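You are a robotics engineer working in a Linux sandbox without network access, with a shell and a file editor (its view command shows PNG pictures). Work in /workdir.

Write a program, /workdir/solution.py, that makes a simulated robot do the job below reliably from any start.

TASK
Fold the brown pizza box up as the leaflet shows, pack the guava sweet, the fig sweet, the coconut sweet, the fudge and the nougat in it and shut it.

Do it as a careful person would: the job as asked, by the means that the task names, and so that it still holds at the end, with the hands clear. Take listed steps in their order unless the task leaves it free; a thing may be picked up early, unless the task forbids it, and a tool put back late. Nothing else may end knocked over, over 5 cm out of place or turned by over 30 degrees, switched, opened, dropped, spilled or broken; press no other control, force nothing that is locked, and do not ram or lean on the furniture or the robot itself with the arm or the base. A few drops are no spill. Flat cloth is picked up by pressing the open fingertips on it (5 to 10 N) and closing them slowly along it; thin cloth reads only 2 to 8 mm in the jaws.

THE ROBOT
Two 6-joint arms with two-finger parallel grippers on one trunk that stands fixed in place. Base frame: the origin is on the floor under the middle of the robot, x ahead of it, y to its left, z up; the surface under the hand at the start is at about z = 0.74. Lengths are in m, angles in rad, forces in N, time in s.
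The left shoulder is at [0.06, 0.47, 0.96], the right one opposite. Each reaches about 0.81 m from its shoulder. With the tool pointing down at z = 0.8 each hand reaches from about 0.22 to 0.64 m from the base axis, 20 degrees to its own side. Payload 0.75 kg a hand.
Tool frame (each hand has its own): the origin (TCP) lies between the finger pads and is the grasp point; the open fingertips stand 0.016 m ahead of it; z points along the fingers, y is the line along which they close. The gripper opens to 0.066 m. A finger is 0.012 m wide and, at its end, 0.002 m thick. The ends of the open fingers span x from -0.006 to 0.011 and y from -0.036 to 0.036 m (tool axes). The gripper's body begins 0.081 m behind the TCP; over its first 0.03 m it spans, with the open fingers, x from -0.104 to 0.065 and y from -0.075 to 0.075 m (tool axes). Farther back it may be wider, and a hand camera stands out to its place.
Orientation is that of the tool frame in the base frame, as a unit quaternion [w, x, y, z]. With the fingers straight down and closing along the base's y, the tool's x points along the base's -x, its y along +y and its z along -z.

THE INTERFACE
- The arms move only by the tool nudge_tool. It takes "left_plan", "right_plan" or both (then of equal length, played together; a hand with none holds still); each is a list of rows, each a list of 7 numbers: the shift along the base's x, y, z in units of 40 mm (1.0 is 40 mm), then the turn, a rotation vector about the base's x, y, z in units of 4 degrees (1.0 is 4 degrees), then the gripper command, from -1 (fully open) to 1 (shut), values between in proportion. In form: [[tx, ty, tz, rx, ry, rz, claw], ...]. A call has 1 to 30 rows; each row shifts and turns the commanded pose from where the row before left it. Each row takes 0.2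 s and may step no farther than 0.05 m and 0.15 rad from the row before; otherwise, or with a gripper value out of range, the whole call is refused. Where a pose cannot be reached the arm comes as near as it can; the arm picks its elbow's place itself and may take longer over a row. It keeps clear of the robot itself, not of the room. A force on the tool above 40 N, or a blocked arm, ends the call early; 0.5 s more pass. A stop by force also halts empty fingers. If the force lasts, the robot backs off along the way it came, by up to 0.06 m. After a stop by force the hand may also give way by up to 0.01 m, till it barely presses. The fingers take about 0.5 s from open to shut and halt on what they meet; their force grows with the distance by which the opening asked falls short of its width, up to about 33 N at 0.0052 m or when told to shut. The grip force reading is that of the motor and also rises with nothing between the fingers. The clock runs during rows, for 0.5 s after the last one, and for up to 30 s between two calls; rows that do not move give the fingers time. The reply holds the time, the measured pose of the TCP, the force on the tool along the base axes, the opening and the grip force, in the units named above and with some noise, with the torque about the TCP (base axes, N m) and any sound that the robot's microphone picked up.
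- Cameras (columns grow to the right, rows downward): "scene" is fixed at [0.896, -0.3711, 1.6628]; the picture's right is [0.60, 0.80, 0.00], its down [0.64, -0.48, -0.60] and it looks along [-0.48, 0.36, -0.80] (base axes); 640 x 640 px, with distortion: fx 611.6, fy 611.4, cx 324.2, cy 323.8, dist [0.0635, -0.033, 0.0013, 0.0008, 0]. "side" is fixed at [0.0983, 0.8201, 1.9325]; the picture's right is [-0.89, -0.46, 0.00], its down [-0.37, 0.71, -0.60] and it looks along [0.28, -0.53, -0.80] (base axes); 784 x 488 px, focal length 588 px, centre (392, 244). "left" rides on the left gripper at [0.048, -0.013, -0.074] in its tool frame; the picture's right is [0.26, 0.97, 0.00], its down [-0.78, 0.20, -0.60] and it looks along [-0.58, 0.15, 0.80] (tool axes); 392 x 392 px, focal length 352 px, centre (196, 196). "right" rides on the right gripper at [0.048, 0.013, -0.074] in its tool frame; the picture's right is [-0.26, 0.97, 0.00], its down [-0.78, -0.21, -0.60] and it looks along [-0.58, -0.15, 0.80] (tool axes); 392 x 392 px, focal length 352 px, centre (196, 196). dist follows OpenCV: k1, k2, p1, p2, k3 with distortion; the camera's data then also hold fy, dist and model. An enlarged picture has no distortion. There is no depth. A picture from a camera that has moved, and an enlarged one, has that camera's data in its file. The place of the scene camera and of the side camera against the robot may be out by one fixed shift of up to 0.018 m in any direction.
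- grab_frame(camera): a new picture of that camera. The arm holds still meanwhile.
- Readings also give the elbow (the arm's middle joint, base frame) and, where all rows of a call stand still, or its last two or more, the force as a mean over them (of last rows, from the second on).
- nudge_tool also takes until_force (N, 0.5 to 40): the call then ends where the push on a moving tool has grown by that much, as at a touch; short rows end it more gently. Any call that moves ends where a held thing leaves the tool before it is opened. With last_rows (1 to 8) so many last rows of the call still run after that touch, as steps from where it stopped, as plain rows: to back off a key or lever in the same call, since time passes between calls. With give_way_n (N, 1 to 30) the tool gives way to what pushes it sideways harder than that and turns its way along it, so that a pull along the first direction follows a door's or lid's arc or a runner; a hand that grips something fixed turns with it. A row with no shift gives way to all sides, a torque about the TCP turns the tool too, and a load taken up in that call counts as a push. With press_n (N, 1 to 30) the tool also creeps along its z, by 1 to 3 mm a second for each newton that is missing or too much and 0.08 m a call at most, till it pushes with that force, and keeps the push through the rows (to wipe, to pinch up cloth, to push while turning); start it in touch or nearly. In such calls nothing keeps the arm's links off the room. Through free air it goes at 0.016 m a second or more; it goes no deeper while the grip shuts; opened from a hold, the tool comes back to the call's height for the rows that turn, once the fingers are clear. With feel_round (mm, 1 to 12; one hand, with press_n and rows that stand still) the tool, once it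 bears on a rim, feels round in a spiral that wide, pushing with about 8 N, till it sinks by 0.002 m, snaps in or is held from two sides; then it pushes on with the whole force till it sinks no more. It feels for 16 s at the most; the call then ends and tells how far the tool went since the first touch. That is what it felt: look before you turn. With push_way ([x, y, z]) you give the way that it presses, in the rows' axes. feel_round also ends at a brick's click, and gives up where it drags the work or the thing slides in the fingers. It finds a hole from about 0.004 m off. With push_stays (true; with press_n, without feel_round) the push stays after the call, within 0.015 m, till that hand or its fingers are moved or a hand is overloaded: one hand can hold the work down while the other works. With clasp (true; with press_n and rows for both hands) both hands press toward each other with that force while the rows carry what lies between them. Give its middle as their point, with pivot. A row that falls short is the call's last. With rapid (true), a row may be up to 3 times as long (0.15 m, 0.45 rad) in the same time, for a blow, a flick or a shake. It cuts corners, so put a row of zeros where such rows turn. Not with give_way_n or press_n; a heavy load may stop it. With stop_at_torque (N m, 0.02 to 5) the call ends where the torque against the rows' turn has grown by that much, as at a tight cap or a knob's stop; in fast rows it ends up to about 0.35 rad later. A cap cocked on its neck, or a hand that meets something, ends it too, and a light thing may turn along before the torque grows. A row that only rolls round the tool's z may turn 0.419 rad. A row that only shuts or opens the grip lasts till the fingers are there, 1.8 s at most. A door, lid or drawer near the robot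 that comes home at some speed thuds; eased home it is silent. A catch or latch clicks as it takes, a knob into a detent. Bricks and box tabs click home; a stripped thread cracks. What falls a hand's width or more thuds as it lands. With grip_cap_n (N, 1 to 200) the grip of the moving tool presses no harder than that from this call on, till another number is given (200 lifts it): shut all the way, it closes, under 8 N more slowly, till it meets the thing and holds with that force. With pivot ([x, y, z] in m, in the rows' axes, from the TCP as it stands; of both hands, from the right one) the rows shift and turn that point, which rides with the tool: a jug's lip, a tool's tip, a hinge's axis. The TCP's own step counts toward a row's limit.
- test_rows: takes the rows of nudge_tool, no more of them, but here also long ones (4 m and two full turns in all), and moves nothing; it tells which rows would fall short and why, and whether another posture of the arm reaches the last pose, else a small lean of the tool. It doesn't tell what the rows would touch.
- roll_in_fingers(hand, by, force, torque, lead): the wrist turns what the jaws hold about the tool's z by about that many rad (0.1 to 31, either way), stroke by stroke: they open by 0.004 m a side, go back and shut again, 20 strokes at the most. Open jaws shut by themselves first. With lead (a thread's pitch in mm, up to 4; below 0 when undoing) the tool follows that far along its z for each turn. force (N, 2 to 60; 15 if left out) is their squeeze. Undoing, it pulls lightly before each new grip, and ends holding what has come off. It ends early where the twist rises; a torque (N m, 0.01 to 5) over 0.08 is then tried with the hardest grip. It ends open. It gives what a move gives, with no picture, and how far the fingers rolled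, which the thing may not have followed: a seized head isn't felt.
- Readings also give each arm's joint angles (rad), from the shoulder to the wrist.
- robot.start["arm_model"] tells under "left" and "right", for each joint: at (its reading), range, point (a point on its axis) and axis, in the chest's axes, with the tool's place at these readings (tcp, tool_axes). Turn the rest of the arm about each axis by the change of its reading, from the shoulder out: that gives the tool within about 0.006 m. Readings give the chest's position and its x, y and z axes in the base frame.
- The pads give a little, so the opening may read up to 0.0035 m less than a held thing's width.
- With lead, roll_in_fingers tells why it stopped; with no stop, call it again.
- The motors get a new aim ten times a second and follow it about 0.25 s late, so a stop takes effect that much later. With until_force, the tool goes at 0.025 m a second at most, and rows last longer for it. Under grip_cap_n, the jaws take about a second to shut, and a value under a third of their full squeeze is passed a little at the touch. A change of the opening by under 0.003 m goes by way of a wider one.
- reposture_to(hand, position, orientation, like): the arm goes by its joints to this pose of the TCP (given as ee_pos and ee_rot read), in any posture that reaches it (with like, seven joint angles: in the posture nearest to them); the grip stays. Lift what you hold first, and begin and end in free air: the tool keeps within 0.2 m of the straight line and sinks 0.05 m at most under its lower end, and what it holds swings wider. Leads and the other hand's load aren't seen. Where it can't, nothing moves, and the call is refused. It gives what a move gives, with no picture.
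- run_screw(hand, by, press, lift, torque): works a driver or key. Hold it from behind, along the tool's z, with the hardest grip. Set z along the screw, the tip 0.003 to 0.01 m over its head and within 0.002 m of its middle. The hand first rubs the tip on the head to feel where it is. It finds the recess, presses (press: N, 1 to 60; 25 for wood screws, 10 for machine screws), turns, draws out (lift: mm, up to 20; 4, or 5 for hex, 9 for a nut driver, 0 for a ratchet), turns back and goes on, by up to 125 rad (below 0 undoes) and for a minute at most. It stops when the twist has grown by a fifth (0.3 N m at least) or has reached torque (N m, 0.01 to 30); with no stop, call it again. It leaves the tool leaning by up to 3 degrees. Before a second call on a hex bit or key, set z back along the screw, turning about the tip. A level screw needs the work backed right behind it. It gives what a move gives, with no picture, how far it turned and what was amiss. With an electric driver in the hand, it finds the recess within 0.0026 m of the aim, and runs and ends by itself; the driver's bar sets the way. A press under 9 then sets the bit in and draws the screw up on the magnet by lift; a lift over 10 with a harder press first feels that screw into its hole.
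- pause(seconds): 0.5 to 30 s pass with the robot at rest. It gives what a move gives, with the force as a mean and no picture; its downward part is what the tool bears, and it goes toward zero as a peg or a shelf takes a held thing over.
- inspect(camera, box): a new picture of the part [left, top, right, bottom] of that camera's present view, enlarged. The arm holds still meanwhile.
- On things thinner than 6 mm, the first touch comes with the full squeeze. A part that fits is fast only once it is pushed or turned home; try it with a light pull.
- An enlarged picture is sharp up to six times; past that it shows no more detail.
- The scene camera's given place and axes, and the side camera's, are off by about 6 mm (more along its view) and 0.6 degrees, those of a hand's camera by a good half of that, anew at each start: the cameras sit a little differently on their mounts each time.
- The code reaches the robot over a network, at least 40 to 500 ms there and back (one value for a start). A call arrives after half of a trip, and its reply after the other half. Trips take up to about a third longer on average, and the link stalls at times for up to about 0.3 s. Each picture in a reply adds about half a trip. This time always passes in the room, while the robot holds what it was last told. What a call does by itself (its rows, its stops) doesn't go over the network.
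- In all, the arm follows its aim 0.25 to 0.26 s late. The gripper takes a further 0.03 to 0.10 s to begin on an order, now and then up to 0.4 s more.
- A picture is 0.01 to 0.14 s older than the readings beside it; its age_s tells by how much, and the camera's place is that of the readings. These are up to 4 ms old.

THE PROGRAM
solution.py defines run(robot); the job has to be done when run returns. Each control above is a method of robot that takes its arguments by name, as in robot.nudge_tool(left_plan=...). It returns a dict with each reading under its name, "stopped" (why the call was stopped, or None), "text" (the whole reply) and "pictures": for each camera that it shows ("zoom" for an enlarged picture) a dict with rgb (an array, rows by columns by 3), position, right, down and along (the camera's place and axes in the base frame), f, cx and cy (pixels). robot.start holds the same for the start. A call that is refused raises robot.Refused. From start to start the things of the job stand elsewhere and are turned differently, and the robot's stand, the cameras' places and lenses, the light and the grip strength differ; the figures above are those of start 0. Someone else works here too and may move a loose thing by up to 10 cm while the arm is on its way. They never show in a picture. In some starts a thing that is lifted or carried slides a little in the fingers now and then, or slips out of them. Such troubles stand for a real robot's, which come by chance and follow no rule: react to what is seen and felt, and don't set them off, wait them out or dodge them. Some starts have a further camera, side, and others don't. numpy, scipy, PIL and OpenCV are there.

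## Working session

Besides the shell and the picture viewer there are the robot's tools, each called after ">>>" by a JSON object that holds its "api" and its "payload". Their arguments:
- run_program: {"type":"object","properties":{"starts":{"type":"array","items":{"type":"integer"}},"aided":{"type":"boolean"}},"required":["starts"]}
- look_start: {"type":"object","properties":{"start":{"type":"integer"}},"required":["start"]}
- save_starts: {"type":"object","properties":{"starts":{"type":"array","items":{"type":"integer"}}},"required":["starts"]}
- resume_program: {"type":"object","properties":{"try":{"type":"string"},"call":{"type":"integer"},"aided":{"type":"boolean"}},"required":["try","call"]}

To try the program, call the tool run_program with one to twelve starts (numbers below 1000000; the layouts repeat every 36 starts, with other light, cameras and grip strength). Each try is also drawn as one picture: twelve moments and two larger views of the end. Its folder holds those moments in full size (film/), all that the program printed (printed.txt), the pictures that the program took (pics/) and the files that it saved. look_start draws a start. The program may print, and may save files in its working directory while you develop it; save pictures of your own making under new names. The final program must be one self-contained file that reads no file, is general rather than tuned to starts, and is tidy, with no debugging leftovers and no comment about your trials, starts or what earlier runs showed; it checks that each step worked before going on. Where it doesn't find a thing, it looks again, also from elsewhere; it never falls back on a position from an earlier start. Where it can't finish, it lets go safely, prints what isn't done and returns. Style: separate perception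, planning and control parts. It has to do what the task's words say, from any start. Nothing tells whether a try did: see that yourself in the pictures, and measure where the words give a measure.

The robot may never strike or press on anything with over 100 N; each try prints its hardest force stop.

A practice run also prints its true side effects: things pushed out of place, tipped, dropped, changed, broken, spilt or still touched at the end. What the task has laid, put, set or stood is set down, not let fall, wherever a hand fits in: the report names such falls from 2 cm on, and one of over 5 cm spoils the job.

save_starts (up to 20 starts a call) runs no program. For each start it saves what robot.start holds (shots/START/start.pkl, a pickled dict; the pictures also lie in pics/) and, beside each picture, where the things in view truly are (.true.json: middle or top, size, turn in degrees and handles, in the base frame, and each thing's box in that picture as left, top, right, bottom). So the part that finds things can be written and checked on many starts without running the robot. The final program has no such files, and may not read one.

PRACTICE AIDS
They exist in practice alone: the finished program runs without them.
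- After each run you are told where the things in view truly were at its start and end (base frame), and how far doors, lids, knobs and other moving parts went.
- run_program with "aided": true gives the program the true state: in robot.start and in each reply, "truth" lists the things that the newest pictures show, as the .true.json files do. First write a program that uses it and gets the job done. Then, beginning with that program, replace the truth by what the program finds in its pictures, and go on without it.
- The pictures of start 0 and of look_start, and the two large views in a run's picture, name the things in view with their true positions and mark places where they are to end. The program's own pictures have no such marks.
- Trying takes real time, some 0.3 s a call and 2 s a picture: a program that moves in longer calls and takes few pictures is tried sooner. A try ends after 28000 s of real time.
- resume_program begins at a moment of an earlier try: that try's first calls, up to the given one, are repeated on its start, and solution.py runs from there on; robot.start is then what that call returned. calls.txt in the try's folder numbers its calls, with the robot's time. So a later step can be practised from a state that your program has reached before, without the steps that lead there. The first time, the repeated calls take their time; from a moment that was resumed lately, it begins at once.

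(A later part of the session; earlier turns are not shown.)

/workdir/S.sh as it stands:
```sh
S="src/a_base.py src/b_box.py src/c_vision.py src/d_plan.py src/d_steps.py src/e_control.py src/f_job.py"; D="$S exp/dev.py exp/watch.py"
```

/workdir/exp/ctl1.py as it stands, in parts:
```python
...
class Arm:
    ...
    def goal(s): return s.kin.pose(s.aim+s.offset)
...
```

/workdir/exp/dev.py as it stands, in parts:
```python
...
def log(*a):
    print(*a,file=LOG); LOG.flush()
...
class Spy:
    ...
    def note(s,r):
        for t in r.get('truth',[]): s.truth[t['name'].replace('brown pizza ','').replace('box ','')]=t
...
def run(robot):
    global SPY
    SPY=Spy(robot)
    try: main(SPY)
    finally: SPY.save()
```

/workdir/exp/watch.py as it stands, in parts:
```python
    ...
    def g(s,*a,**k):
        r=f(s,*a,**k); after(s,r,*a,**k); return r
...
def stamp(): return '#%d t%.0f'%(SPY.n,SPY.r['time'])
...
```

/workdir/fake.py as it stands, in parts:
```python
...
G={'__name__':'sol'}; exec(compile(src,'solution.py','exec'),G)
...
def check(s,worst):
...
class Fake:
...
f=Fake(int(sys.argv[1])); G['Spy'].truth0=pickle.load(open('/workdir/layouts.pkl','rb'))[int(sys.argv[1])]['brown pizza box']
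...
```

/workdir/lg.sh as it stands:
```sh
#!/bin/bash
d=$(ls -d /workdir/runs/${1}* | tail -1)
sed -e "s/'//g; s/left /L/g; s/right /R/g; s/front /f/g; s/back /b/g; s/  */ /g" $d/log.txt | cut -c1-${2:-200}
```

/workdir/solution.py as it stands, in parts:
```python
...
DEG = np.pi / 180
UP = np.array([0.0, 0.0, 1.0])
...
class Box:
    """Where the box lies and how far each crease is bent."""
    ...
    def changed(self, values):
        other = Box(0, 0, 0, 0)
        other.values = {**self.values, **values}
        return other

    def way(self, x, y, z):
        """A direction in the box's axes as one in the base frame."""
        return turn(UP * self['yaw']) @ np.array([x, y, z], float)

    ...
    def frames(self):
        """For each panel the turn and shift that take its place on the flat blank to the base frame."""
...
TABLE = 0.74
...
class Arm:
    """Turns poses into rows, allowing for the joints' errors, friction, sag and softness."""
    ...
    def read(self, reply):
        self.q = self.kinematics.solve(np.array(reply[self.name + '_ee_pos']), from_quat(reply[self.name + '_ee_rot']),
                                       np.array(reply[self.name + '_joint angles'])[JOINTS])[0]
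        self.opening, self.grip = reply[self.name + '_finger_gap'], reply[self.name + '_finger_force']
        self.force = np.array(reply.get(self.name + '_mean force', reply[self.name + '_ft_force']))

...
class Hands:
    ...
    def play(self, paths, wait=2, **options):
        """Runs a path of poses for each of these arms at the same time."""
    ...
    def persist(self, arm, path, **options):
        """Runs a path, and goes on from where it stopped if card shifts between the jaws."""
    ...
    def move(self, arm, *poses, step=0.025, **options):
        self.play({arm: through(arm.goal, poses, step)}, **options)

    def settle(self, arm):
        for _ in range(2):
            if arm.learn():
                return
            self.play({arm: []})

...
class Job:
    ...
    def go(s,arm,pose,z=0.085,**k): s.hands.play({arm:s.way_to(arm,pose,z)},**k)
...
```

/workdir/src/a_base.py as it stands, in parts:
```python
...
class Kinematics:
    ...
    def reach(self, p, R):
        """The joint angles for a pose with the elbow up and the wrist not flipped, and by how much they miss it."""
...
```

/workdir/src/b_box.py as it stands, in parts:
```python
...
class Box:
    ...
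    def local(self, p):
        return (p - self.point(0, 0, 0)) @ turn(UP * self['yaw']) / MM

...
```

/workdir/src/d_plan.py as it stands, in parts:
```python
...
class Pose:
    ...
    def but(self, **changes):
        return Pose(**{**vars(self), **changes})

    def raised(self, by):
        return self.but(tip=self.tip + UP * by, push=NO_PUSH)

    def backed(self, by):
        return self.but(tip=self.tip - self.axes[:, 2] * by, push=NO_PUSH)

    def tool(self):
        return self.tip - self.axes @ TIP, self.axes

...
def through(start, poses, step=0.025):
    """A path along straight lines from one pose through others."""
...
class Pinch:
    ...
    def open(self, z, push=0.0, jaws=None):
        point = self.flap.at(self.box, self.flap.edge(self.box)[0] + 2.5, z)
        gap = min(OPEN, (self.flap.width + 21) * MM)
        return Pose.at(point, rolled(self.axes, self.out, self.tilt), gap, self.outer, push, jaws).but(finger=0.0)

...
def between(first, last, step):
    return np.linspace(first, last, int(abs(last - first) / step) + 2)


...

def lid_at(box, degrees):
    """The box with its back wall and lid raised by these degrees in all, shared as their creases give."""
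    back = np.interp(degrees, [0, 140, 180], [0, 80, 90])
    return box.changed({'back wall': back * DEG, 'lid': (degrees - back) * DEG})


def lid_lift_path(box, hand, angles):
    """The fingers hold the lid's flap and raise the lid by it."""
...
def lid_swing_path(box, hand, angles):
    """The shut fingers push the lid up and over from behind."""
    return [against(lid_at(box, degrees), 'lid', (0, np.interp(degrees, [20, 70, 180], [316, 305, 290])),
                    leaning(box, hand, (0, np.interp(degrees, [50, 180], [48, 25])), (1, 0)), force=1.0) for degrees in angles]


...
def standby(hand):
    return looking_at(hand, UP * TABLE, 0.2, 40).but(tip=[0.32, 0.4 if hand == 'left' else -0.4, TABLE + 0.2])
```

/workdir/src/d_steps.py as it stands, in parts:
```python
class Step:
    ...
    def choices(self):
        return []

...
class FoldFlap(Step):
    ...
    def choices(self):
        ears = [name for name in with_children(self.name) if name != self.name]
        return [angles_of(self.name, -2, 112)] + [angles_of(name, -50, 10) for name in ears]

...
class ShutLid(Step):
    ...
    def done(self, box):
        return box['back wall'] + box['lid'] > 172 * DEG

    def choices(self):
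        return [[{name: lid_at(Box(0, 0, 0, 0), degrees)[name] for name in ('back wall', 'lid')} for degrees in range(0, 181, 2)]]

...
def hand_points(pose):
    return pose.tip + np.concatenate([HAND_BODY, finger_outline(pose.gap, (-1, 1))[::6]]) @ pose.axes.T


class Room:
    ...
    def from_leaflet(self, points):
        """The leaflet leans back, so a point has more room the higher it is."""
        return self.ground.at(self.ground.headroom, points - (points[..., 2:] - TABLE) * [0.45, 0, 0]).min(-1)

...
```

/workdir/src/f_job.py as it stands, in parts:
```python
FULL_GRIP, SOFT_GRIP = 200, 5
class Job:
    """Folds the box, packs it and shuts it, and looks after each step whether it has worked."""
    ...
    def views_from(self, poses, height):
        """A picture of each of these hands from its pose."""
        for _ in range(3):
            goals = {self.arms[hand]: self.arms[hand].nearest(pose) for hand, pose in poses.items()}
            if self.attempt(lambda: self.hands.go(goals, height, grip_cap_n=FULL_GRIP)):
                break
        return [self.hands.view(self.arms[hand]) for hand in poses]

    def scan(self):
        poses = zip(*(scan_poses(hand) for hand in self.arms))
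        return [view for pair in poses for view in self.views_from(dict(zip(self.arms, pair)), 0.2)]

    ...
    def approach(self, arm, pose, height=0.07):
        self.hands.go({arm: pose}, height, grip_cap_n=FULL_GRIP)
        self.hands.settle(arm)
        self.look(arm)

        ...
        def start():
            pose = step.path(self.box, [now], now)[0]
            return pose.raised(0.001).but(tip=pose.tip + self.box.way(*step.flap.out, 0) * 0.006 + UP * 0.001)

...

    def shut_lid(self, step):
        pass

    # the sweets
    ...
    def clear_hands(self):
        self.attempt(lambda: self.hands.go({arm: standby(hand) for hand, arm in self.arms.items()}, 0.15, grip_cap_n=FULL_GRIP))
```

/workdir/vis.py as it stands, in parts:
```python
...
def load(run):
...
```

```bash
cd /workdir; cat exp/watch.py exp/dev.py fake.py vis.py
```

```text
def ang(name): return SPY.truth.get(name,{'now':0})['now']
def angs(*names): return '/'.join('%.0f'%ang(n) for n in names)
def short(n): return ''.join(w[0] for w in n.split()).upper() if ' ' in n else n
OFFSET=np.zeros(2)
def box_line(j):
    T=SPY.truth.get('box'); b=j.box
    if T is None or FAKE: return 'at %.0f,%.0f,%.0f'%(b['x']*1000,b['y']*1000,b['yaw']/DEG)
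    e=(np.array([b['x'],b['y']])-T['centre'][:2]-OFFSET)*1000
    return 'at %.0f,%.0f,%.0f err %.0f,%.0f,%.0f'%(b['x']*1000,b['y']*1000,b['yaw']/DEG,*e,(b['yaw']/DEG-T['yaw']+180)%360-180)
def hinges(j,names): return ' '.join('%s %.0f(%.0f)'%(short(n),j.box[n]/DEG,ang(n)) for n in names)
def wrap(cls,name,after):
    f=getattr(cls,name)
    def g(s,*a,**k):
        r=f(s,*a,**k); after(s,r,*a,**k); return r
    setattr(cls,name,g)
def stamp(): return '#%d t%.0f'%(SPY.n,SPY.r['time'])
def keep(j,tag,n):
    for sh in [x for x in SPY.shots if set(x['pics'])&{'left','right'}][-n:]: sh.update(box=j.box.values,prior=j.box.values,tag=tag,cal={k:a.calibration.values for k,a in j.arms.items()})
_view=Hands.view
def view(s,arm):
    v=_view(s,arm); global LAST; LAST=(LAST+[v])[-2:]
    if JOB.box is not None: keep(JOB,'view',1)
    return v
LAST=[]; Hands.view=view
def after_overview(j,r,watch=170,choices=()):
    keep(j,'overview',2); log(' ov',stamp(),box_line(j),'sh%.2f'%share(LAST,j.box),hinges(j,dict.fromkeys(n for w in choices for n in w[0])))
def after_look(j,r,arm,choices=()):
    keep(j,'look',1)
    if choices: log('  look',hinges(j,dict.fromkeys(n for w in choices for n in w[0])))
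def sweet_line(s):
    T=SPY.truth.get(s.name); t='%s %.0f,%.0f,%.0f h%.0f'%(s.name[:3],*s.foot[:2]*1000,s.yaw/DEG%180,s.size[2]*1000)
    return t+(' err %.0f,%.0f,%.0f'%(*(s.foot[:2]-T['centre'][:2]-OFFSET)*1000,(s.yaw/DEG-T['yaw']+90)%180-90) if T and not FAKE else '')
def after_survey(j,r):
    global OFFSET
    log('SURVEY',stamp(),box_line(j))
    if 'box' in SPY.truth: OFFSET=np.array([j.box['x'],j.box['y']])-SPY.truth['box']['centre'][:2]
    log('  ',' | '.join(map(sweet_line,j.sweets.values()))); SPY.mark('survey',j)
wrap(Job,'overview',after_overview); wrap(Job,'look',after_look); wrap(Job,'survey',after_survey)
wrap(Job,'perform',lambda j,r,steps: (SPY.mark(type(steps[0]).__name__[:4]+' '+steps[0].name,j)))
wrap(Job,'pack',lambda j,r,steps: SPY.mark('packed',j))
wrap(Job,'drag',lambda j,r,goal,**k: log(' drag to',box_line(j)))
wrap(Job,'sight',lambda j,g,name: log(' sight',stamp(),sweet_line(j.sweets[name]),g.hand[0],g.across,g.tilt,'flip'*g.flip))
wrap(Job,'carry',lambda j,r,name,g,p: log(' put',sweet_line(j.sweets[name]),'unseen' if j.sweets[name] is p else 'off %.0f'%(np.linalg.norm(j.sweets[name].foot-p.foot)*1000)))
wrap(Job,'search',lambda j,r,name: log(' searched',sweet_line(j.sweets[name])))
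wrap(Job,'roll_front',lambda j,r,s: log(' rolled',angs(*FRONT)))
def attempt(s,work):
    try: work(); return True
    except Setback as e:
        import traceback; log(' SETBACK',stamp(),str(e)[:60],[f.name for f in traceback.extract_tb(e.__traceback__)][2:-2])
        if FAKE and not isinstance(e,Slip): SPY.bad=getattr(SPY,'__dict__').get('bad',0)+1
        s.hands.regain(0.04); return False
Job.attempt=attempt
def guarded(f):
    def main(robot):
        try: f(robot)
        except Exception as e:
            import traceback; log('CRASH',repr(e)[:200],[(f.name,f.lineno) for f in traceback.extract_tb(e.__traceback__)][-5:])
            if FAKE: raise
    return main
def resume(robot,run,n):
    global JOB,OFFSET
    JOB=j=robot.resume(run,n); j.arms=j.hands.arms; T=robot.truth.get('box')
    if T: OFFSET=np.array([j.box['x'],j.box['y']])-T['centre'][:2]
    return j


import pickle, copy, re
SEEN=set()
FAKE=False
LOG=open('log.txt','w')
def log(*a):
    print(*a,file=LOG); LOG.flush()
np.set_printoptions(precision=1,suppress=True,linewidth=200)
def freeze(o,memo):
    if id(o) in memo: return memo[id(o)]
    if isinstance(o,Spy): return ('SPY',)
    if isinstance(o,np.ndarray) and o.size>50000: return o
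    if type(o).__module__==Spy.__module__ and hasattr(o,'__dict__'):
        r=memo[id(o)]={'CLASS':type(o).__name__}; r.update({k:freeze(v,memo) for k,v in vars(o).items()}); return r
    if isinstance(o,dict): return {k:freeze(v,memo) for k,v in o.items()}
    if isinstance(o,(list,tuple)): return type(o)(freeze(v,memo) for v in o)
    return copy.deepcopy(o)
def thaw(o,memo,spy):
    if id(o) in memo: return memo[id(o)]
    if isinstance(o,tuple) and len(o)==1 and isinstance(o[0],str) and o[0]=='SPY': return spy
    if isinstance(o,dict) and 'CLASS' in o:
        c=globals()[o['CLASS']]; r=memo[id(o)]=c.__new__(c); r.__dict__.update({k:thaw(v,memo,spy) for k,v in o.items() if k!='CLASS'}); return r
    if isinstance(o,dict): return {k:thaw(v,memo,spy) for k,v in o.items()}
    if isinstance(o,(list,tuple)): return type(o)(thaw(v,memo,spy) for v in o)
    return o
class Spy:
    """counts calls, keeps truth and pictures"""
    def __init__(s,robot):
        s.robot=robot; s.start=robot.start; s.Refused=robot.Refused; s.n=0; s.truth={}; s.fresh={}; s.states={}; s.shots=[]; s.r=robot.start; s.note(robot.start)
        s.cams={k:{a:b for a,b in v.items() if a!='rgb'} for k,v in robot.start.get('pictures',{}).items()}
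    def note(s,r):
        for t in r.get('truth',[]): s.truth[t['name'].replace('brown pizza ','').replace('box ','')]=t
    def __getattr__(s,name):
        def call(**kw):
            r=getattr(s.robot,name)(**kw); s.n+=1; s.note(r)
            if 'left_ee_pos' in r: s.r=r
            for l in r['text'].split('\n'):
                if l.strip() and not l.startswith(('time:','left_','right_','chest ','left joints','right joints')) and name!='test_rows':
                    key=re.sub(r'[-\d.]+','',l)[:60]
                    if any(w in l for w in('sound','click','thud','hear','fell','reach')) or (key not in SEEN and not any(w in l for w in('taken','times; it','stopped in','stops so'))): log('  TEXT #%d'%s.n,l[:200])
                    SEEN.add(key)
            if r.get('stopped'): log('  STOP #%d'%s.n,r['stopped'][11:85])
            if r.get('pictures'): s.shots.append(dict(n=s.n,reply={k:v for k,v in s.r.items() if k not in('pictures','truth','text')},pics={k:dict(v,rgb=cv2.imencode('.png',v['rgb'])[1]) for k,v in r['pictures'].items()},truth=dict(s.truth)))
            return r
        return call
    def tell(s,tag=''):
        b=s.truth.get('box',{'centre':[0,0,0]}); r=s.r
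        log(tag,'#%d'%s.n,'t%.0f'%r['time'],np.array(b.get('centre'))*1000,b.get('yaw'),b.get('tilt') or '',{k:v['now'] for k,v in s.truth.items() if abs(v.get('now',0))>1.5},
            'F',*[np.array(r[h+'_ft_force']) for h in('left','right')],'gap %.1f %.1f'%(r['left_finger_gap']*1000,r['right_finger_gap']*1000))
    def zoom(s,X,half=0.13,cam='scene'):
        p=s.cams[cam]; d=np.array(X)-p['position']; z=d@p['along']
        u=p['cx']+p['f']*(d@p['right'])/z; v=p['cy']+p['f']*(d@p['down'])/z; h=p['f']*half/z
        s.inspect(camera=cam,box=[int(u-h),int(v-h),int(u+h),int(v+h)])
    def mark(s,tag,job):
        s.states[s.n]=dict(job=freeze(job,{}),truth=dict(s.truth),cams=s.cams); log('MARK',tag,s.n)
    def resume(s,run,n):
        st=pickle.load(open('/workdir/runs/%s/state.pkl'%run,'rb'))[n]; s.n=n; s.truth=st['truth']; s.cams=st['cams']; return thaw(st['job'],{},s)
    def save(s):
        pickle.dump(s.states,open('state.pkl','wb')); pickle.dump(s.shots,open('shots.pkl','wb'))
def run(robot):
    global SPY
    SPY=Spy(robot)
    try: main(SPY)
    finally: SPY.save()
"""dry run of solution.py against an ideal kinematic robot (catches crashes and reach problems)"""
import sys,os,pickle,numpy as np
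os.makedirs('/tmp/fake',exist_ok=True); src=open('/workdir/solution.py').read(); os.chdir('/tmp/fake')
G={'__name__':'sol'}; exec(compile(src,'solution.py','exec'),G)
G['FAKE']=True; G['Arm'].STIFFNESS=G['Arm'].STIFFNESS*1e6; G['Arm'].FRICTION=G['Arm'].FRICTION*0; G['Arm'].SAG=G['Arm'].SAG*0
from scipy.spatial import cKDTree
def cuboid(lo,hi,step=8):
    g=np.stack(np.meshgrid(*[np.linspace(a,b,int((b-a)/step)+2) for a,b in zip(lo,hi)],indexing='ij'),-1).reshape(-1,3)
    return g[(np.isclose(g,lo)|np.isclose(g,hi)).any(1)]/1000
def body(h,gap):
    c=-14 if h=='left' else 14; g=gap*500
    parts=dict(rails=cuboid((-30,-75,-100),(30,75,-81)),blob=cuboid((-104,-21,-135),(-30,21,-85)),cube=cuboid((43,c-11,-93),(65,c+11,-71),5),wrist=cuboid((-30,-30,-220),(30,30,-100),12),
      carriage=np.r_[cuboid((-16,g,-81),(24,g+26,-53)),cuboid((-16,-g-26,-81),(24,-g,-53))],finger=(G['finger_outline'](gap,(-1,1))+G['TIP'])[::3])
    return np.concatenate(list(parts.values())),np.concatenate([[k]*len(v) for k,v in parts.items()])
def check(s,worst):
    P={}
    for h in s.K:
        arm=G['JOB'].hands.arms[h]; p,R=s.K[h].pose(s.q[h]+arm.calibration.joint_errors(s.q[h])); pts,names=body(h,s.r[h+'_finger_gap']); P[h]=(p+pts@R.T,names)
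    def note(key,d,limit):
        if d<limit and d<worst.get(key,9): worst[key]=d
    d,i=cKDTree(P['left'][0]).query(P['right'][0]); k=d.argmin(); note('hands %s-%s'%(P['left'][1][i[k]],P['right'][1][k]),d[k],0.02)
    R,t=G['JOB'].box.frames()
    for h,(X,names) in P.items():
        d=np.maximum(X[:,0]-0.18,np.maximum(X[:,2]-0.833,0.79-X[:,2])); k=d.argmin(); note('%s %s-platform'%(h,names[k]),d[k],0.012)
        m=names!='finger'; note(h+' body-table',X[m,2].min()-0.74,0.030)
        note(h+' reach',0.606-np.linalg.norm(s.K[h].chain(s.q[h])[2][4]-G['SHOULDERS'][h]),0.025)
        for n,name in enumerate(G['NAMES']):
            L=(X[m]-t[n])@R[n]; on=G['SHEET'].panel_at(L[:,:2])==n
            if on.any(): k=np.abs(L[on,2]).argmin(); note('%s %s-%s'%(h,names[m][on][k],name),abs(L[on,2][k]),0.008)
class Fake:
    class Refused(Exception): pass
    def __init__(s,k):
        s.start=pickle.load(open(f'/workdir/shots/{k}/start.pkl','rb')); s.r={a:b for a,b in s.start.items()}; s.t=0
        s.K={h:G['Kinematics'](s.start['arm_model'][h],np.array([0,0,.96])) for h in('left','right')}
        s.q={h:np.array(s.start[h+'_joint angles'])[G['JOINTS']] for h in s.K}; s.cmd={h:s.K[h].pose(s.q[h]) for h in s.K}
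        if len(sys.argv)>2:
            st=pickle.load(open(f'/workdir/runs/{sys.argv[2]}/state.pkl','rb'))[int(sys.argv[3])]['job']['hands']['arms']
            for h in s.K: s.q[h]=st[h]['aim']; s.cmd[h]=s.K[h].pose(s.q[h])
            old=G['Spy'].resume
            def resume(spy,*a):
                j=old(spy,*a)
                for h,arm in j.hands.arms.items(): arm.command=s.cmd[h]; arm.friction=arm.friction*0; arm.bias=arm.bias*0
                return j
            G['Spy'].resume=resume
    def out(s,pics={}):
        r=dict(s.r,stopped=None,text='',pictures=pics,time=s.t)
        for h in s.K:
            p,R=s.K[h].pose(s.q[h]); r[h+'_ee_pos']=p; r[h+'_ee_rot']=G['to_quat'](R); r[h+'_joint angles']=np.insert(s.q[h],2,0)
        return r
    def nudge_tool(s,**k):
        worst={}
        for i in range(max(len(k.get(h+'_plan',[])) for h in s.K)):
            if i and hasattr(G.get('JOB'),'box'): check(s,worst)
            for h in [h for h in s.K if h+'_plan' in k]:
                row=k[h+'_plan'][i]
                p,R=s.cmd[h]; s.cmd[h]=(p+np.array(row[:3])*.04,G['turn'](np.array(row[3:6])*4*np.pi/180)@R); q=s.K[h].solve(*s.cmd[h],s.q[h])[0]
                if abs(q[4])<0.2 or np.abs(q-s.q[h]).max()>0.35: G['log']('SING/JUMP',h,(q*100).round())
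                s.q[h]=q; s.r[h+'_finger_gap']=(1-row[6])*.033
        now={a:round(b*1000) for a,b in worst.items()}; worst={a:b for a,b in worst.items() if now[a]<getattr(s,'seen',{}).get(a,99)}; s.seen=now
        if worst: G['log']('NEAR',G['SPY'].n+1,{a:round(b*1000) for a,b in worst.items()})
        s.t+=0.7+0.2*max(len(k.get(h+'_plan',[])) for h in s.K); return s.out()
    def grab_frame(s,camera):
        d=dict(s.start['pictures'][camera]); d['rgb']=d['rgb']*0
        if camera in s.K:
            p0,R0=np.array(s.start[camera+'_ee_pos']),G['from_quat'](s.start[camera+'_ee_rot']); p,R=s.K[camera].pose(s.q[camera])
            d['position']=p+R@R0.T@(d['position']-p0)
            for a in('right','down','along'): d[a]=R@R0.T@d[a]
        s.t+=0.3; return dict(text='',stopped=None,pictures={camera:d})
    def inspect(s,**k): return dict(text='',stopped=None,pictures={})
    def test_rows(s,**k): return dict(text='',stopped=None,pictures={})
    def pause(s,**k): return s.out()
    def reposture_to(s,**k): return s.out()
f=Fake(int(sys.argv[1])); G['Spy'].truth0=pickle.load(open('/workdir/layouts.pkl','rb'))[int(sys.argv[1])]['brown pizza box']
try: G['run'](f)
finally:
    last=''
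    for l in open('log.txt'):
        if l.startswith(('NEAR','SING')): print(last[:28].ljust(28),l.strip()[:200]); last=''
        elif 'moved' in l: last=l.split('moved')[0].strip()
    print('time',f.t,'calls',G['SPY'].n)
"""loads stored hand pictures as views"""
import os,glob,time; os.makedirs('/tmp/fake',exist_ok=True); os.chdir('/tmp/fake')
for f in('a_base','b_box','c_vision','d_plan','d_steps','e_control','f_job'): exec(open('/workdir/src/%s.py'%f).read())
import pickle
np.set_printoptions(precision=1,suppress=True,linewidth=200)
def load(run):
    k=int(run.split('start')[1]); start=pickle.load(open(f'/workdir/shots/{k%36}/start.pkl','rb')); arms={h:Arm(h,start) for h in('left','right')}; out=[]
    for s in pickle.load(open(f'/workdir/runs/{run}/shots.pkl','rb')):
        if 'box' not in s or 'cal' not in s: continue
        h=list(s['pics'])[0]; d=dict(s['pics'][h]); d['rgb']=cv2.imdecode(d['rgb'],1); a=arms[h]; a.read(s['reply'])
        c=Calibration(a.kinematics); c.values=s['cal'][h]; v=HandView(d,c,a.q,a.opening); v.n=s['n']; v.hand=h
        if out and out[-1]['n']==s['n']-1 and out[-1]['tag']==s['tag'].strip(): out[-1]['views'].append(v); out[-1]['n']=s['n']; out[-1]['truth']=s['truth']
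        else: out.append(dict(n=s['n'],tag=s['tag'].strip(),views=[v],box=Box(0,0,0,0).changed(s['box']),prior=Box(0,0,0,0).changed(s['prior']),truth=s['truth']))
    return out
def draw(v,box,reach=4):
    im=cv2.resize(np.clip(v.rgb-4,0,255).astype(np.uint8)[...,::-1],None,fx=2,fy=2); e=Edges(v,box,reach)
    for uv,n,o,f in zip(e.uv,e.normal,e.offset,e.found): cv2.circle(im,tuple(np.round((uv-n*o)*2+.5).astype(int)),2,(0,255,0) if f and abs(o)<2.4 else (0,0,255),-1)
    return im
def sheet(ims,cols,size,name='/workdir/v/a.png'):
    ims=[cv2.resize(i,(size,size),interpolation=cv2.INTER_AREA) for i in ims]; ims+=[ims[0]*0]*(-len(ims)%cols)
    cv2.imwrite(name,np.vstack([np.hstack(ims[i:i+cols]) for i in range(0,len(ims),cols)]))
```

```bash
cd /workdir; ls v pics | head -50; cat exp/e20.py; ./lg.sh 031_start30 160 | tail -30; python3 -c "
import pickle
L=pickle.load(open('layouts.pkl','rb')); print(L[30].keys()); print(L[30]['brown pizza box']); print(L[30]['fudge']); print([ (k,v) for k,v in L[30].items() if 'lid' in k][:2])"
```

```text
pics:

v:
a.png
b.png
grid0.png
grid1.png
grid2.png
grid3.png
gridall.png
@guarded
def main(robot):
    global JOB
    JOB=j=robot.resume('026_start30',150); h=j.hands; F,H=j.F,j.H
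    sweets={k:v for k,v in pickle.load(open('/workdir/layouts.pkl','rb'))[30].items() if k in('guava sweet','fig sweet','coconut sweet','fudge','nougat')}
    for t in range(1):
        j.tried(j.front); robot.zoom(j.box.point(0,0,0),0.2); robot.mark('front',j)
        if FAKE or ang('inner wall')>75: break
    else: return
    j.drag(0.398,0.10,np.pi); j.wings(); robot.mark('wings',j)
    j.drag(0.36,0.01,np.pi); j.pack(sweets); robot.zoom(j.box.point(0,80,0),0.25); robot.mark('packed',j)
    j.lid()
 bent moved -0.3 1.9 0.0 agree 18/29 |
BENT lid flap goal 174 top 172.0 F [-2.8 -0.3 11.1] SET 101.2
WINGS moved 2.3 -0.5 0.3 agree 203/392 | #262 t599 [397. 85. 742.] -179.0 {inner wall: 99.1, wall top: 79.9, fwall: 89.5, Lfear: 89.6, Rbear: 85.6, Rlid wing: 1
MARK wings 262
after drag moved -9.6 -10.8 0.5 agree 211/399 | #268 t611 [376. 18. 742.] 179.0 {inner wall: 99.1, wall top: 79.9, fwall: 89.5, Lfear: 89.6, Rbear: 85.6, Rlid w
PACK guava sweet g 37.7 37.7
PACK fig sweet g 39.7 39.7
PACK coconut sweet g 0.0 0.0
PACK fudge g 34.6 34.7
PACK nougat g 30.7 30.7
PACKED moved -0.4 -3.4 0.4 agree 186/343 | #322 t758 [376. 20. 741.] 180.0 {inner wall: 99.1, wall top: 79.9, fwall: 89.5, Lfear: 89.6, Rbear: 83.8, Rlid wing: 
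MARK packed 323
 pre-lid moved 0.0 1.0 0.1 agree 16/33 |
LID up 0/12/101/13/102/91/89 0.0024
 lifted moved 0.1 0.6 -0.2 agree 4/34 |
LID set 0/-1/101/13/100/91/89
TEXT #333 stops so far: 1, the hardest at 40 N
TEXT #333 stopped in row 30 (Rhand): the force on the tool passed its limit at 40 N (the readings are from after the stop); the commanded pose is now the measur
STOPPED #333 stopped in row 30 (Rhand): the force on the tool passed its limit at 40 N (the readings are from after the stop); the commanded pose is now the mea
CRASH ~~~~~~~~~~~~^^^^^^^^^^^^^^^^^^^^^^^^^^^^^^^^
 File "solution.py", line 939, in play
 self.send(plans, **options)
 ~~~~~~~~~^^^^^^^^^^^^^^^^^^
 File "solution.py", line 929, in send
 self.take(self.robot.nudge_tool(**{key: rows[first:first + 30] for key, rows in plans.items()}, **options))
 ~~~~~~~~~^^^^^^^^^^^^^^^^^^^^^^^^^^^^^^^^^^^^^^^^^^^^^^^^^^^^^^^^^^^^^^^^^^^^^^^^^^^^^^^^^^^^^^^^^^^^^^^^^^
 File "solution.py", line 906, in take
 raise Setback(reply[stopped] or a hand fell short)
<run_path>.Setback: stopped in row 30 (Rhand): the force on the tool passed its limit at 40 N (the readings are from after the stop); the commanded pose is now 

dict_keys(['brown pizza box', 'guava sweet', 'brown pizza box inside', 'fig sweet', 'coconut sweet', 'fudge', 'nougat', 'brown pizza box inner wall', 'brown pizza box wall top', 'brown pizza box front wall', 'brown pizza box left front ear', 'brown pizza box back wall', 'brown pizza box lid', 'brown pizza box right back ear', 'brown pizza box right lid wing', 'brown pizza box right front ear'])
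{'name': 'brown pizza box', 'centre': [0.34, 0.019, 0.741], 'size': [0.183, 0.193, 0.003], 'yaw': -178.0, 'tilt': 0, 'foot_top_z': [0.74, 0.743], 'box': [0, 0, 81, 68]}
{'name': 'fudge', 'centre': [0.355, -0.457, 0.752], 'size': [0.056, 0.036, 0.024], 'yaw': -75.0, 'tilt': 0, 'foot_top_z': [0.74, 0.764]}
[('brown pizza box lid', {'name': 'brown pizza box lid', 'centre': [0.346, -0.217, 0.741], 'moves': 'turns', 'axis': [-1.0, -0.03, 0.0], 'pivot': [0.344, -0.126, 0.741], 'now': 0.0, 'shut_open': [90.0, 0.0]}), ('brown pizza box right lid wing', {'name': 'brown pizza box right lid wing', 'centre': [0.241, -0.223, 0.741], 'handles': [[0.228, -0.235, 0.741]], 'moves': 'turns', 'axis': [-0.03, 1.0, 0.0], 'pivot': [0.259, -0.22, 0.741], 'now': 0.0, 'shut_open': [90.0, 0.0]})]
```

```bash
cd /workdir; sed -n '/def lid/,$p' exp/job.py; ls runs/031_start30 runs/031_start30/pics | head -60; cat runs/031_start30/calls.txt | tail -14 | cut -c1-200
```

```text
    def lid(j):
        F,H,h=j.F,j.H,j.hands; LID=('back wall','lid','left lid wing','right lid wing','lid flap','left side','right side')
        j.hold(F,0,0,(0,-22),0.0,16); p=lambda: lid_lift_path(j.box,H.name,np.linspace(0,45,12))
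        j.go(H,p()[0].but(gap=0.03),z=0.08,grip_cap_n=200); h.settle(H); j.look(H,tag='  pre-lid',quiet=True); p=p()
        h.play({H:[p[0].but(gap=0.03),p[0]]},wait=2,grip_cap_n=10); h.play({H:p},wait=10); log('LID up',angs(*LID),H.opening)
        h.play({H:p[:2:-1]}); q=p[3].but(gap=0.04); h.move(H,q,q.but(tip=q.tip-q.axes[:,2]*0.04),grip_cap_n=200); j.box=lid_at(j.box,14); j.look(H,tag='  lifted',quiet=True); log('LID set',angs(*LID))
        now=(j.box['back wall']+j.box['lid'])/DEG; p=lid_swing_path(j.box,H.name,np.arange(now-4,101,6)); o=j.box.way(0,1,0)
        j.go(H,p[0].but(tip=p[0].tip+o*0.025,push=NO_PUSH),z=0.13); h.move(H,p[0]); h.play({H:p}); log('LID 100',angs(*LID)); SPY.zoom(j.box.point(0,60,60),0.22)
        h.move(F,F.goal.raised(0),F.goal.raised(0.07),j.watch(F,0,-160,120,20)); SPY.mark('lid 100',j)
        for a,b in ((100,130),(130,150),(150,165),(165,174),(174,181)):
            h.play({H:lid_swing_path(j.box,H.name,np.linspace(a,b,6)[1:])},wait=0); log('LID',b,angs(*LID),'F',H.force@turn(UP*j.box['yaw']),SPY.truth.get('box',{}).get('centre'))
            if b in(150,165,181): SPY.zoom(j.box.point(0,0,50),0.17)
        h.play({H:[H.goal.but(push=-UP*8)]},wait=20); log('LID pressed',angs(*LID))
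        h.move(H,H.goal.raised(0.002),H.goal.raised(0.1),step=0.01); log('LID free',angs(*LID)); SPY.pause(seconds=10); log('LID later',angs(*LID)); SPY.zoom(j.box.point(0,0,50),0.17)
    def front(j,close=True):
        F,H,h=j.F,j.H,j.hands
        j.hold(H,0,38,(0,32),0.016); j.go(F,j.watch(F,0,-160,90,22),z=0.1); j.look(F,tag='  pre-roll',quiet=True)
        p=raise_front_path(j.box,F.name); j.go(F,p[0],z=0.09); h.settle(F); h.heard=''
        st=lambda: '%s ears %s F %s g%.1f y%.0f z%.0f'%(angs(*FRONT),angs('left front ear','right front ear'),F.force@turn(UP*j.box['yaw']),F.opening*1000,*j.box.local(F.pose().tip)[1:])
        h.play({F:p[1:]},wait=0); log('  raised',st()); p=roll_in_path(j.box,F.name,p[-1])
        h.persist(F,p); log('  down',st()); SPY.mark('down',j)
        h.persist(F,[astride(j.box,F.name,-98.5,6,g,0,3) for g in (27,20,13)]+[astride(j.box,F.name,-98.5,6,10,0,2).but(gap=0.0)]*2); log('  shut',st(),'click' in h.heard)
        A=lambda z,push: astride(j.box,F.name,-98,z,10,0,push).but(gap=0.0)
        for cap in (5,9,14):
            if 'click' in h.heard: break
            h.persist(F,[A(6,0)]*3,grip_cap_n=cap); log('  cap',cap,st(),'click' in h.heard)
            if 'click' in h.heard: break
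            h.persist(F,through(F.goal,[A(18,-8)],0.004),grip_cap_n=4); log('  up',st(),'click' in h.heard)
            h.persist(F,[A(18,0)]*2+through(A(18,0),[A(16,2*cap),A(8,2*cap)],0.003),grip_cap_n=cap); log('  down',st(),'click' in h.heard)
        SPY.zoom(j.box.point(0,-90,30),0.12)
        h.persist(F,[astride(j.box,F.name,-104,9,24,0)]*3,grip_cap_n=200); log('  opened',st())
        j.expect(**dict.fromkeys(FRONT,np.pi/2))
        j.both(j.watch(F,0,-60),j.watch(H,0,120)); j.look(F,H,tag='FRONT')
def guarded(f):
    def main(robot):
        try: f(robot)
        except Exception as e:
            import traceback; log('CRASH',traceback.format_exc()[-700:])
            if FAKE: raise
    return main
runs/031_start30:
calls.txt
film
film.png
log.txt
pics
printed.txt
shots.pkl
solution.py
state.pkl

runs/031_start30/pics:
183_left.json
183_left.png
186_left.json
186_left.png
200_zoom.json
200_zoom.png
203_left.json
203_left.png
204_right.json
204_right.png
205_zoom.json
205_zoom.png
211_left.json
211_left.png
212_right.json
212_right.png
217_right.json
217_right.png
226_right.json
226_right.png
232_right.json
232_right.png
236_right.json
236_right.png
240_right.json
240_right.png
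248_right.json
248_right.png
255_right.json
255_right.png
260_right.json
260_right.png
266_right.json
266_right.png
271_right.json
271_right.png
277_right.json
277_right.png
282_right.json
282_right.png
286_right.json
286_right.png
295_right.json
295_right.png
299_right.json
299_right.png
303_right.json
303_right.png
320 757.6 s nudge_tool
321 757.7 s grab_frame
322 758.0 s grab_frame
323 758.4 s inspect
324 762.5 s nudge_tool
325 767.2 s nudge_tool
326 768.7 s nudge_tool
327 768.9 s grab_frame
328 772.0 s nudge_tool
329 777.3 s nudge_tool
330 780.4 s nudge_tool
331 782.5 s nudge_tool
332 782.7 s grab_frame
333 789.8 s nudge_tool
```

View /workdir/runs/031_start30/film.png

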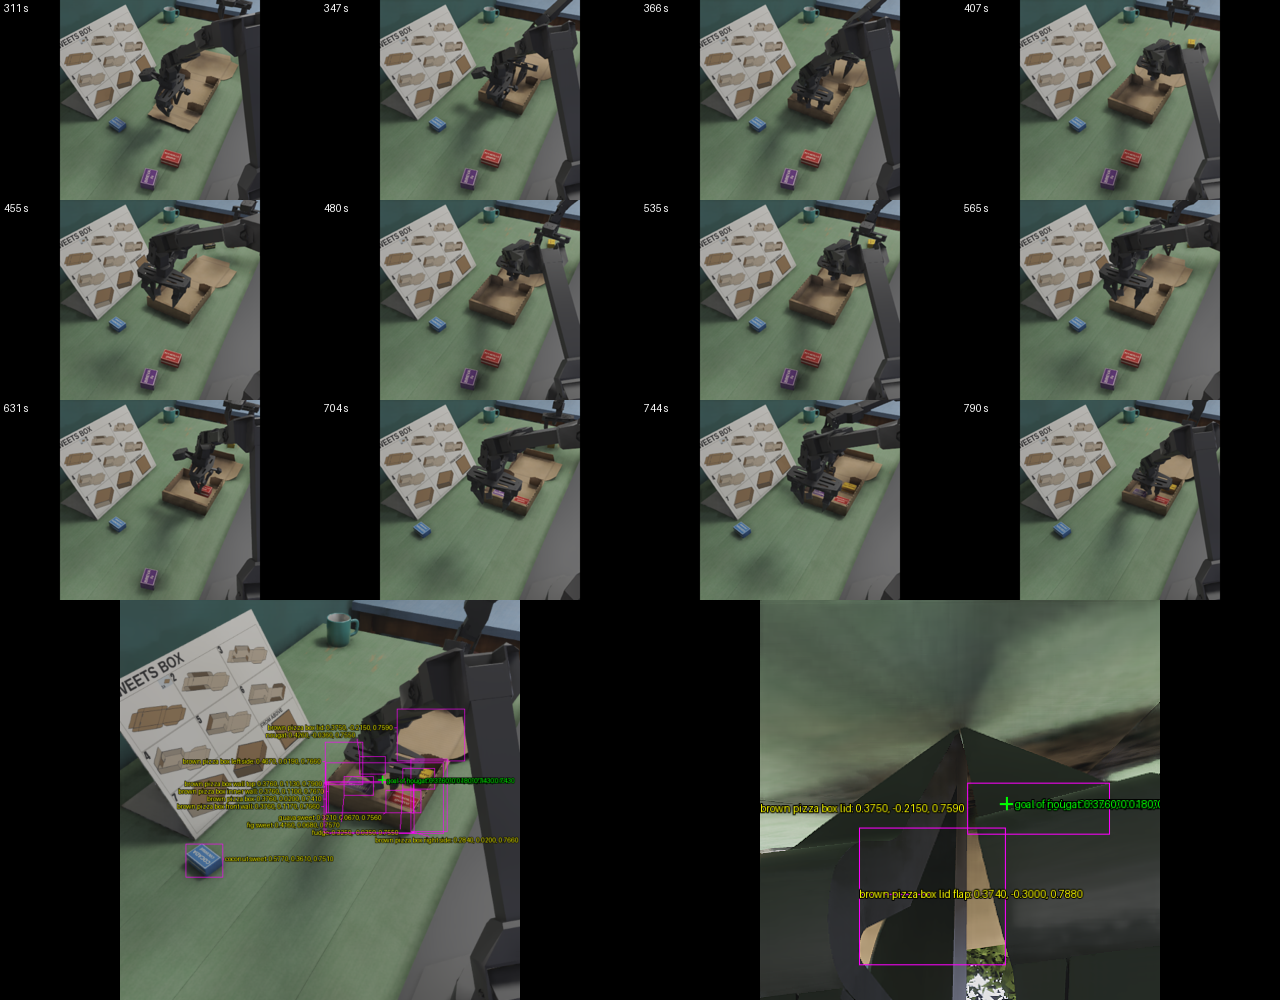

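```bash
cd /workdir; python3 - <<'E'
import re
s=open('src/f_job.py').read()
s=s.replace('''    def shut_lid(self, step):
        pass
''','''    def lift_lid(self, step):
        """Raises the lid by its flap, so that its end stays high enough for the fingers to get behind it."""
        arm, now = self.arms[step.hand], lid_angle(self.box)
        self.approach(arm, lid_lift_path(self.box, arm.name, [now])[0].but(gap=0.03).backed(0.035), 0.1)
        up, down = (lid_lift_path(self.box, arm.name, angles) for angles in (between(now, 62, 4), between(62, 24, 8)))
        self.hands.move(arm, up[0].but(gap=0.03), step=0.012)
        self.hands.play({arm: up[:1]}, grip_cap_n=10)
        self.hands.persist(arm, up + up[-1:] * 12 + down)
        free = arm.goal.but(gap=0.04)
        self.hands.play({arm: [free] * 3 + through(free, [free.backed(0.04)], 0.015)}, grip_cap_n=FULL_GRIP, wait=0)
        self.box = lid_at(self.box, 22)

    def shut_lid(self, step):
        if lid_angle(self.box) < 13:
            return self.lift_lid(step)
        arm, now = self.arms[step.hand], lid_angle(self.box)
        path = lid_swing_path(self.box, arm.name, between(now - 4, 180, 5))
        outside = path[0].raised(0).but(tip=path[0].tip + self.box.way(0, 1, 0) * 0.03)
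        self.hands.go({self.arms[step.holder]: standby(step.holder)}, 0.12, wait=0)
        self.hands.go({arm: outside}, (outside.tip[2] - TABLE) + 0.09)
        self.hands.settle(arm)
        self.hands.play({arm: through(outside, path[:1], 0.01) + path + [path[-1].but(push=-UP * 8)]}, wait=25)
        self.box = lid_at(self.box, 180)
        self.hands.move(arm, arm.goal.raised(0.002), arm.goal.raised(0.1), step=0.01, wait=0)
''')
open('src/f_job.py','w').write(s)
s=open('src/d_plan.py').read()
s=s.replace('''def lid_at(box, degrees):''','''def lid_angle(box):
    return (box['back wall'] + box['lid']) / DEG


def lid_at(box, degrees):''')
open('src/d_plan.py','w').write(s)
s=open('src/d_steps.py').read()
s=s.replace('''        return box['back wall'] + box['lid'] > 172 * DEG''','''        return lid_angle(box) > 172''')
s=s.replace('''        return [[{name: lid_at(Box(0, 0, 0, 0), degrees)[name] for name in ('back wall', 'lid')} for degrees in range(0, 181, 2)]]''',
'''        return [[{'back wall': back * DEG, 'lid': lid * DEG} for back in range(0, 91, 5) for lid in range(0, 106, 5) if abs(back - lid) < 45]]''')
open('src/d_steps.py','w').write(s)
E
cat > exp/e21.py <<'E'
@guarded
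def main(robot):
    global JOB
    JOB=Job(robot)
    try: JOB.run()
    except (Unfinished,Setback) as e: log('STOPPED',repr(e))
    JOB.clear_hands(); log('END',stamp(),JOB.left_to_do)
E
python3 - <<'E'
s=open('/workdir/fake.py').read()
a=s.index("f=Fake(int(sys.argv[1]))")
s=s[:a]+'''K=int(sys.argv[1]); f=Fake(K); L=pickle.load(open('/workdir/layouts.pkl','rb'))[K]; DEG=np.pi/180; J=G['Job']; WORLD={}
def survey(j):
    T=L['brown pizza box']; j.box=G['Box'](*T['centre'][:2],0.74,T['yaw']*DEG)
    for n in G['SWEETS']: j.sweets[n]=WORLD[n]=G['Sweet'](n,[*L[n]['centre'][:2],0.74],L[n]['yaw']*DEG,L[n]['size'])
    fixed=[G['Picture'](d) for n,d in f.start['pictures'].items()]
    j.views_from({h:G['looking_at'](h,np.r_[0.38,0,0.74],0.24,90) for h in j.arms},0.2)
    for pair in zip(*(G['survey_poses'](j.box,h) for h in j.arms)): j.views_from(dict(zip(j.arms,pair)),0)
    j.scan(); g=G['Ground'](fixed,j.box,j.sweets.values()); xy=G['PLAN'].xy
    x0=float(os.environ.get('LEAF',0.53)); g.headroom=np.maximum(x0-xy[...,0],np.abs(xy[...,1])-0.25); g.room=np.minimum(g.headroom,xy[...,0]-float(os.environ.get('EDGE',0.2)))
    j.room=G['Room'](g)
J.survey=survey
def measure(views,box,choices,wide=False):
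    if choices and len(choices[0])==27: n=list(choices[0][0])[0]; return box.changed({n:16*DEG})
    return box
G.update(measure=measure,share=lambda *a:0.8,agreement=lambda *a:(100,100),find_sweet=lambda v,n,b,near=None:WORLD[n])
G['Hands'].view=lambda s,arm:None
_put=J.put
def put(j,grip,placed): f.width=placed.size[grip.across]; _put(j,grip,placed); WORLD[placed.name]=placed; f.width=0
_take=J.take
def take(j,name,grip): f.width=j.sweets[name].size[grip.across]; _take(j,name,grip)
_pinch=J.pinch
def pinch(j,*a): f.width=0.055; _pinch(j,*a); f.width=0
J.put,J.take,J.pinch=put,take,pinch; f.width=0
try: G['run'](f)
finally:
    G['LOG'].flush()
    for l in open(f'log.txt'):
        if l.startswith(('NEAR','SING',' SETB',' drag','END','STOPPED','CRASH')) or (os.environ.get('V') and not l.startswith((' ov','  look'))): print(l.strip().replace("'","")[:170])
    print('time',f.t,'calls',G['SPY'].n)
'''
s=s.replace("os.makedirs('/tmp/fake',exist_ok=True); src=open('/workdir/solution.py').read(); os.chdir('/tmp/fake')","D='/tmp/fake/'+sys.argv[1]; os.makedirs(D,exist_ok=True); src=open('/workdir/solution.py').read(); os.chdir(D)")
s=s.replace("if i and hasattr(G.get('JOB'),'box'): check(s,worst)","if i%2 and G['JOB'].room is not None: check(s,worst)")
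s=s.replace("s.r[h+'_finger_gap']=(1-row[6])*.033","s.r[h+'_finger_gap']=max((1-row[6])*.033,s.width)")
s=s.replace("stopped=None,text='',pictures=pics","stopped=None,text='cli'+'ck'*(sys._getframe(5).f_code.co_name in('persist','roll_front')),pictures=pics")
s=s.replace("G['log']('NEAR',G['SPY'].n+1,","G['log']('NEAR',G['SPY'].n+1,'>'.join([x.name for x in __import__('traceback').extract_stack() if x.name in vars(G['Job']) and x.name not in('run','perform','attempt')][-2:]),")
s=s.replace("    R,t=G['JOB'].box.frames()\n","    R,t=G['JOB'].box.frames()\n    for h,(X,names) in P.items(): note(h+' leaflet',G['JOB'].room.from_leaflet(X),0.004)\n")
open('/workdir/fake.py','w').write(s)
E
sed -i "s/if any(w in l for w in('sound','click','thud','hear','fell','reach')) or/if not FAKE and any(w in l for w in('sound','click','thud','hear','fell','reach')) or/" exp/dev.py
. ./S.sh; ./mk.sh $D exp/e21.py; time V=1 python3 fake.py 30 2>&1 | tail -120
```

```text
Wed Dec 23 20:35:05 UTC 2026
TEXT #1 cli
NEAR 25 fold_flap {hands rails-blob: 19}
NEAR 27 fold_flap {hands rails-blob: 19}
MARK Fold left side 28
sight #29 t98 nou 451,-381,45 h24 r 1 0
put nou 420,-540,0 h24 unseen
drag to at 386,20,-180
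NEAR 53 fold_flap {hands rails-blob: 19}
NEAR 55 fold_flap {hands rails-blob: 19}
MARK Fold right side 56
drag to at 370,20,-180
MARK Tuck left back ear 65
MARK Tuck right back ear 70
MARK Tuck left front ear 75
MARK Tuck right front ear 80
MARK True left side 80
MARK True right side 80
TEXT #92 click
NEAR 93 roll_front {hands rails-blob: 18}
rolled 0/0/0
MARK Roll front wall 99
drag to at 374,50,-180
NEAR 113 fold_flap>hold {left reach: 24}
NEAR 115 fold_flap {hands blob-blob: 13}
NEAR 118 overview>views_from {left reach: 20}
MARK Fold left lid wing 118
NEAR 128 fold_flap>hold {left reach: 24}
NEAR 130 fold_flap {hands blob-blob: 13}
NEAR 133 overview>views_from {left reach: 20}
MARK Fold right lid wing 133
NEAR 143 fold_flap>hold {left reach: 24}
NEAR 145 fold_flap {hands blob-rails: 10}
NEAR 147 fold_flap {hands blob-rails: 10}
NEAR 148 overview>views_from {left reach: 20}
MARK Fold lid flap 148
drag to at 358,30,-180
sight #153 t466 gua 309,355,8 h26 l 1 0
put gua 317,74,0 h26 unseen
sight #161 t487 fig 333,448,105 h28 l 1 0
put fig 399,74,0 h28 unseen
sight #169 t507 coc 545,314,168 h22 l 1 15
put coc 420,400,0 h22 unseen
sight #177 t523 coc 420,400,0 h22 l 1 0
put coc 358,26,0 h22 unseen
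sight #185 t544 fud 355,-457,105 h24 r 1 0
put fud 399,-22,0 h24 unseen
sight #193 t564 nou 420,-540,0 h24 r 1 0
put nou 317,-22,0 h24 unseen
MARK packed 201
SETBACK #204 t594 out of reach [shut_lid, lift_lid]
SETBACK #211 t609 out of reach [shut_lid, lift_lid]
SETBACK #218 t624 out of reach [shut_lid, lift_lid]
SETBACK #225 t639 out of reach [shut_lid, lift_lid]
SETBACK #232 t653 out of reach [shut_lid, lift_lid]
SETBACK #239 t668 out of reach [shut_lid, lift_lid]
STOPPED Unfinished(the lid did not stay in place)
END #244 t678 [shut the box]
time 678.4000000000003 calls 244
real	0m19.918s
user	0m19.634s
sys	0m0.136s
```

```bash
cd /workdir; ls runs/031_start30/film; cat runs/031_start30/printed.txt | tail -5 | cut -c1-300; cat > /tmp/t.py <<'E'
exec(open('/workdir/vis.py').read())
b=Box(0.376,0.02,0.74,np.pi).changed({'lid flap':101*DEG})
for a in (4,8,10,14,20,30):
    p=lid_swing_path(b,'right',[a])[0]; P=hand_points(p)
    print(a,b.local(p.tip),'lowest body',(P[:len(HAND_BODY),2].min()-0.74)*1000)
start=pickle.load(open('/workdir/shots/30/start.pkl','rb')); A=Arm('right',start); print(np.degrees(A.kinematics.limits).round())
for a in (0,30,45,50,55,60):
    p=lid_lift_path(b,'right',[a])[0]; q,m=A.kinematics.reach(*p.tool()); print(a,np.degrees(q).round(),round(m,4))
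for a in (10,30,60,90,120,150,180):
    p=lid_swing_path(b,'right',[a])[0]; q,m=A.kinematics.reach(*p.tool()); print(a,np.degrees(q).round(),round(m,4),b.local(p.tip))
E
python3 /tmp/t.py
```

```text
00_311s.png
01_347s.png
02_366s.png
03_407s.png
04_455s.png
05_480s.png
06_535s.png
07_565s.png
08_631s.png
09_704s.png
10_744s.png
11_790s.png
4 [  0.  317.1  -6.4] lowest body 5.988006821020075
8 [  0.  316.9  10.1] lowest body 22.473117003315004
10 [  0.  316.4  17.5] lowest body 29.821319032049765
14 [  0.  314.4  33.7] lowest body 46.00181421646754
20 [  0.  309.7  55.9] lowest body 68.25321025658559
30 [  0.  295.2  89.5] lowest body 101.810162918072
[[-175.  175.]
 [-104.   70.]
 [   2.  178.]
 [-175.  175.]
 [-105.  126.]
 [-175.  175.]]
0 [ 33.  27. 113. -13.  46.  42.] 0.0
30 [ 47.  33.  89. -27.  90.  55.] 0.0
45 [ 52.  42.  71. -33. 112.  53.] 0.0
50 [ 54.  47.  64. -36. 119.  51.] 0.0
55 [ 55.  52.  56. -40. 126.  47.] 0.0021
60 [ 57.  58.  45. -47. 126.  41.] 0.0402
10 [   3.   32.  127.   74.   50. -152.] 0.0 [  0.  316.4  17.5]
30 [   7.   18.  128.   68.   53. -136.] 0.0 [  0.  295.2  89.5]
60 [  20.    9.  121.   61.   51. -111.] 0.0 [ -0.  222.8 166.4]
90 [ 35.  12. 106.  47.  47. -84.] 0.0 [ -0.  131.6 196.8]
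120 [ 46.  24.  88.  34.  46. -63.] 0.0 [ -0.   40.2 181. ]
150 [ 52.  39.  71.  24.  48. -51.] 0.0 [ -0.  -26.  125.2]
180 [ 55.  51.  60.  19.  49. -45.] 0.0 [ -0. -49.  53.]
```

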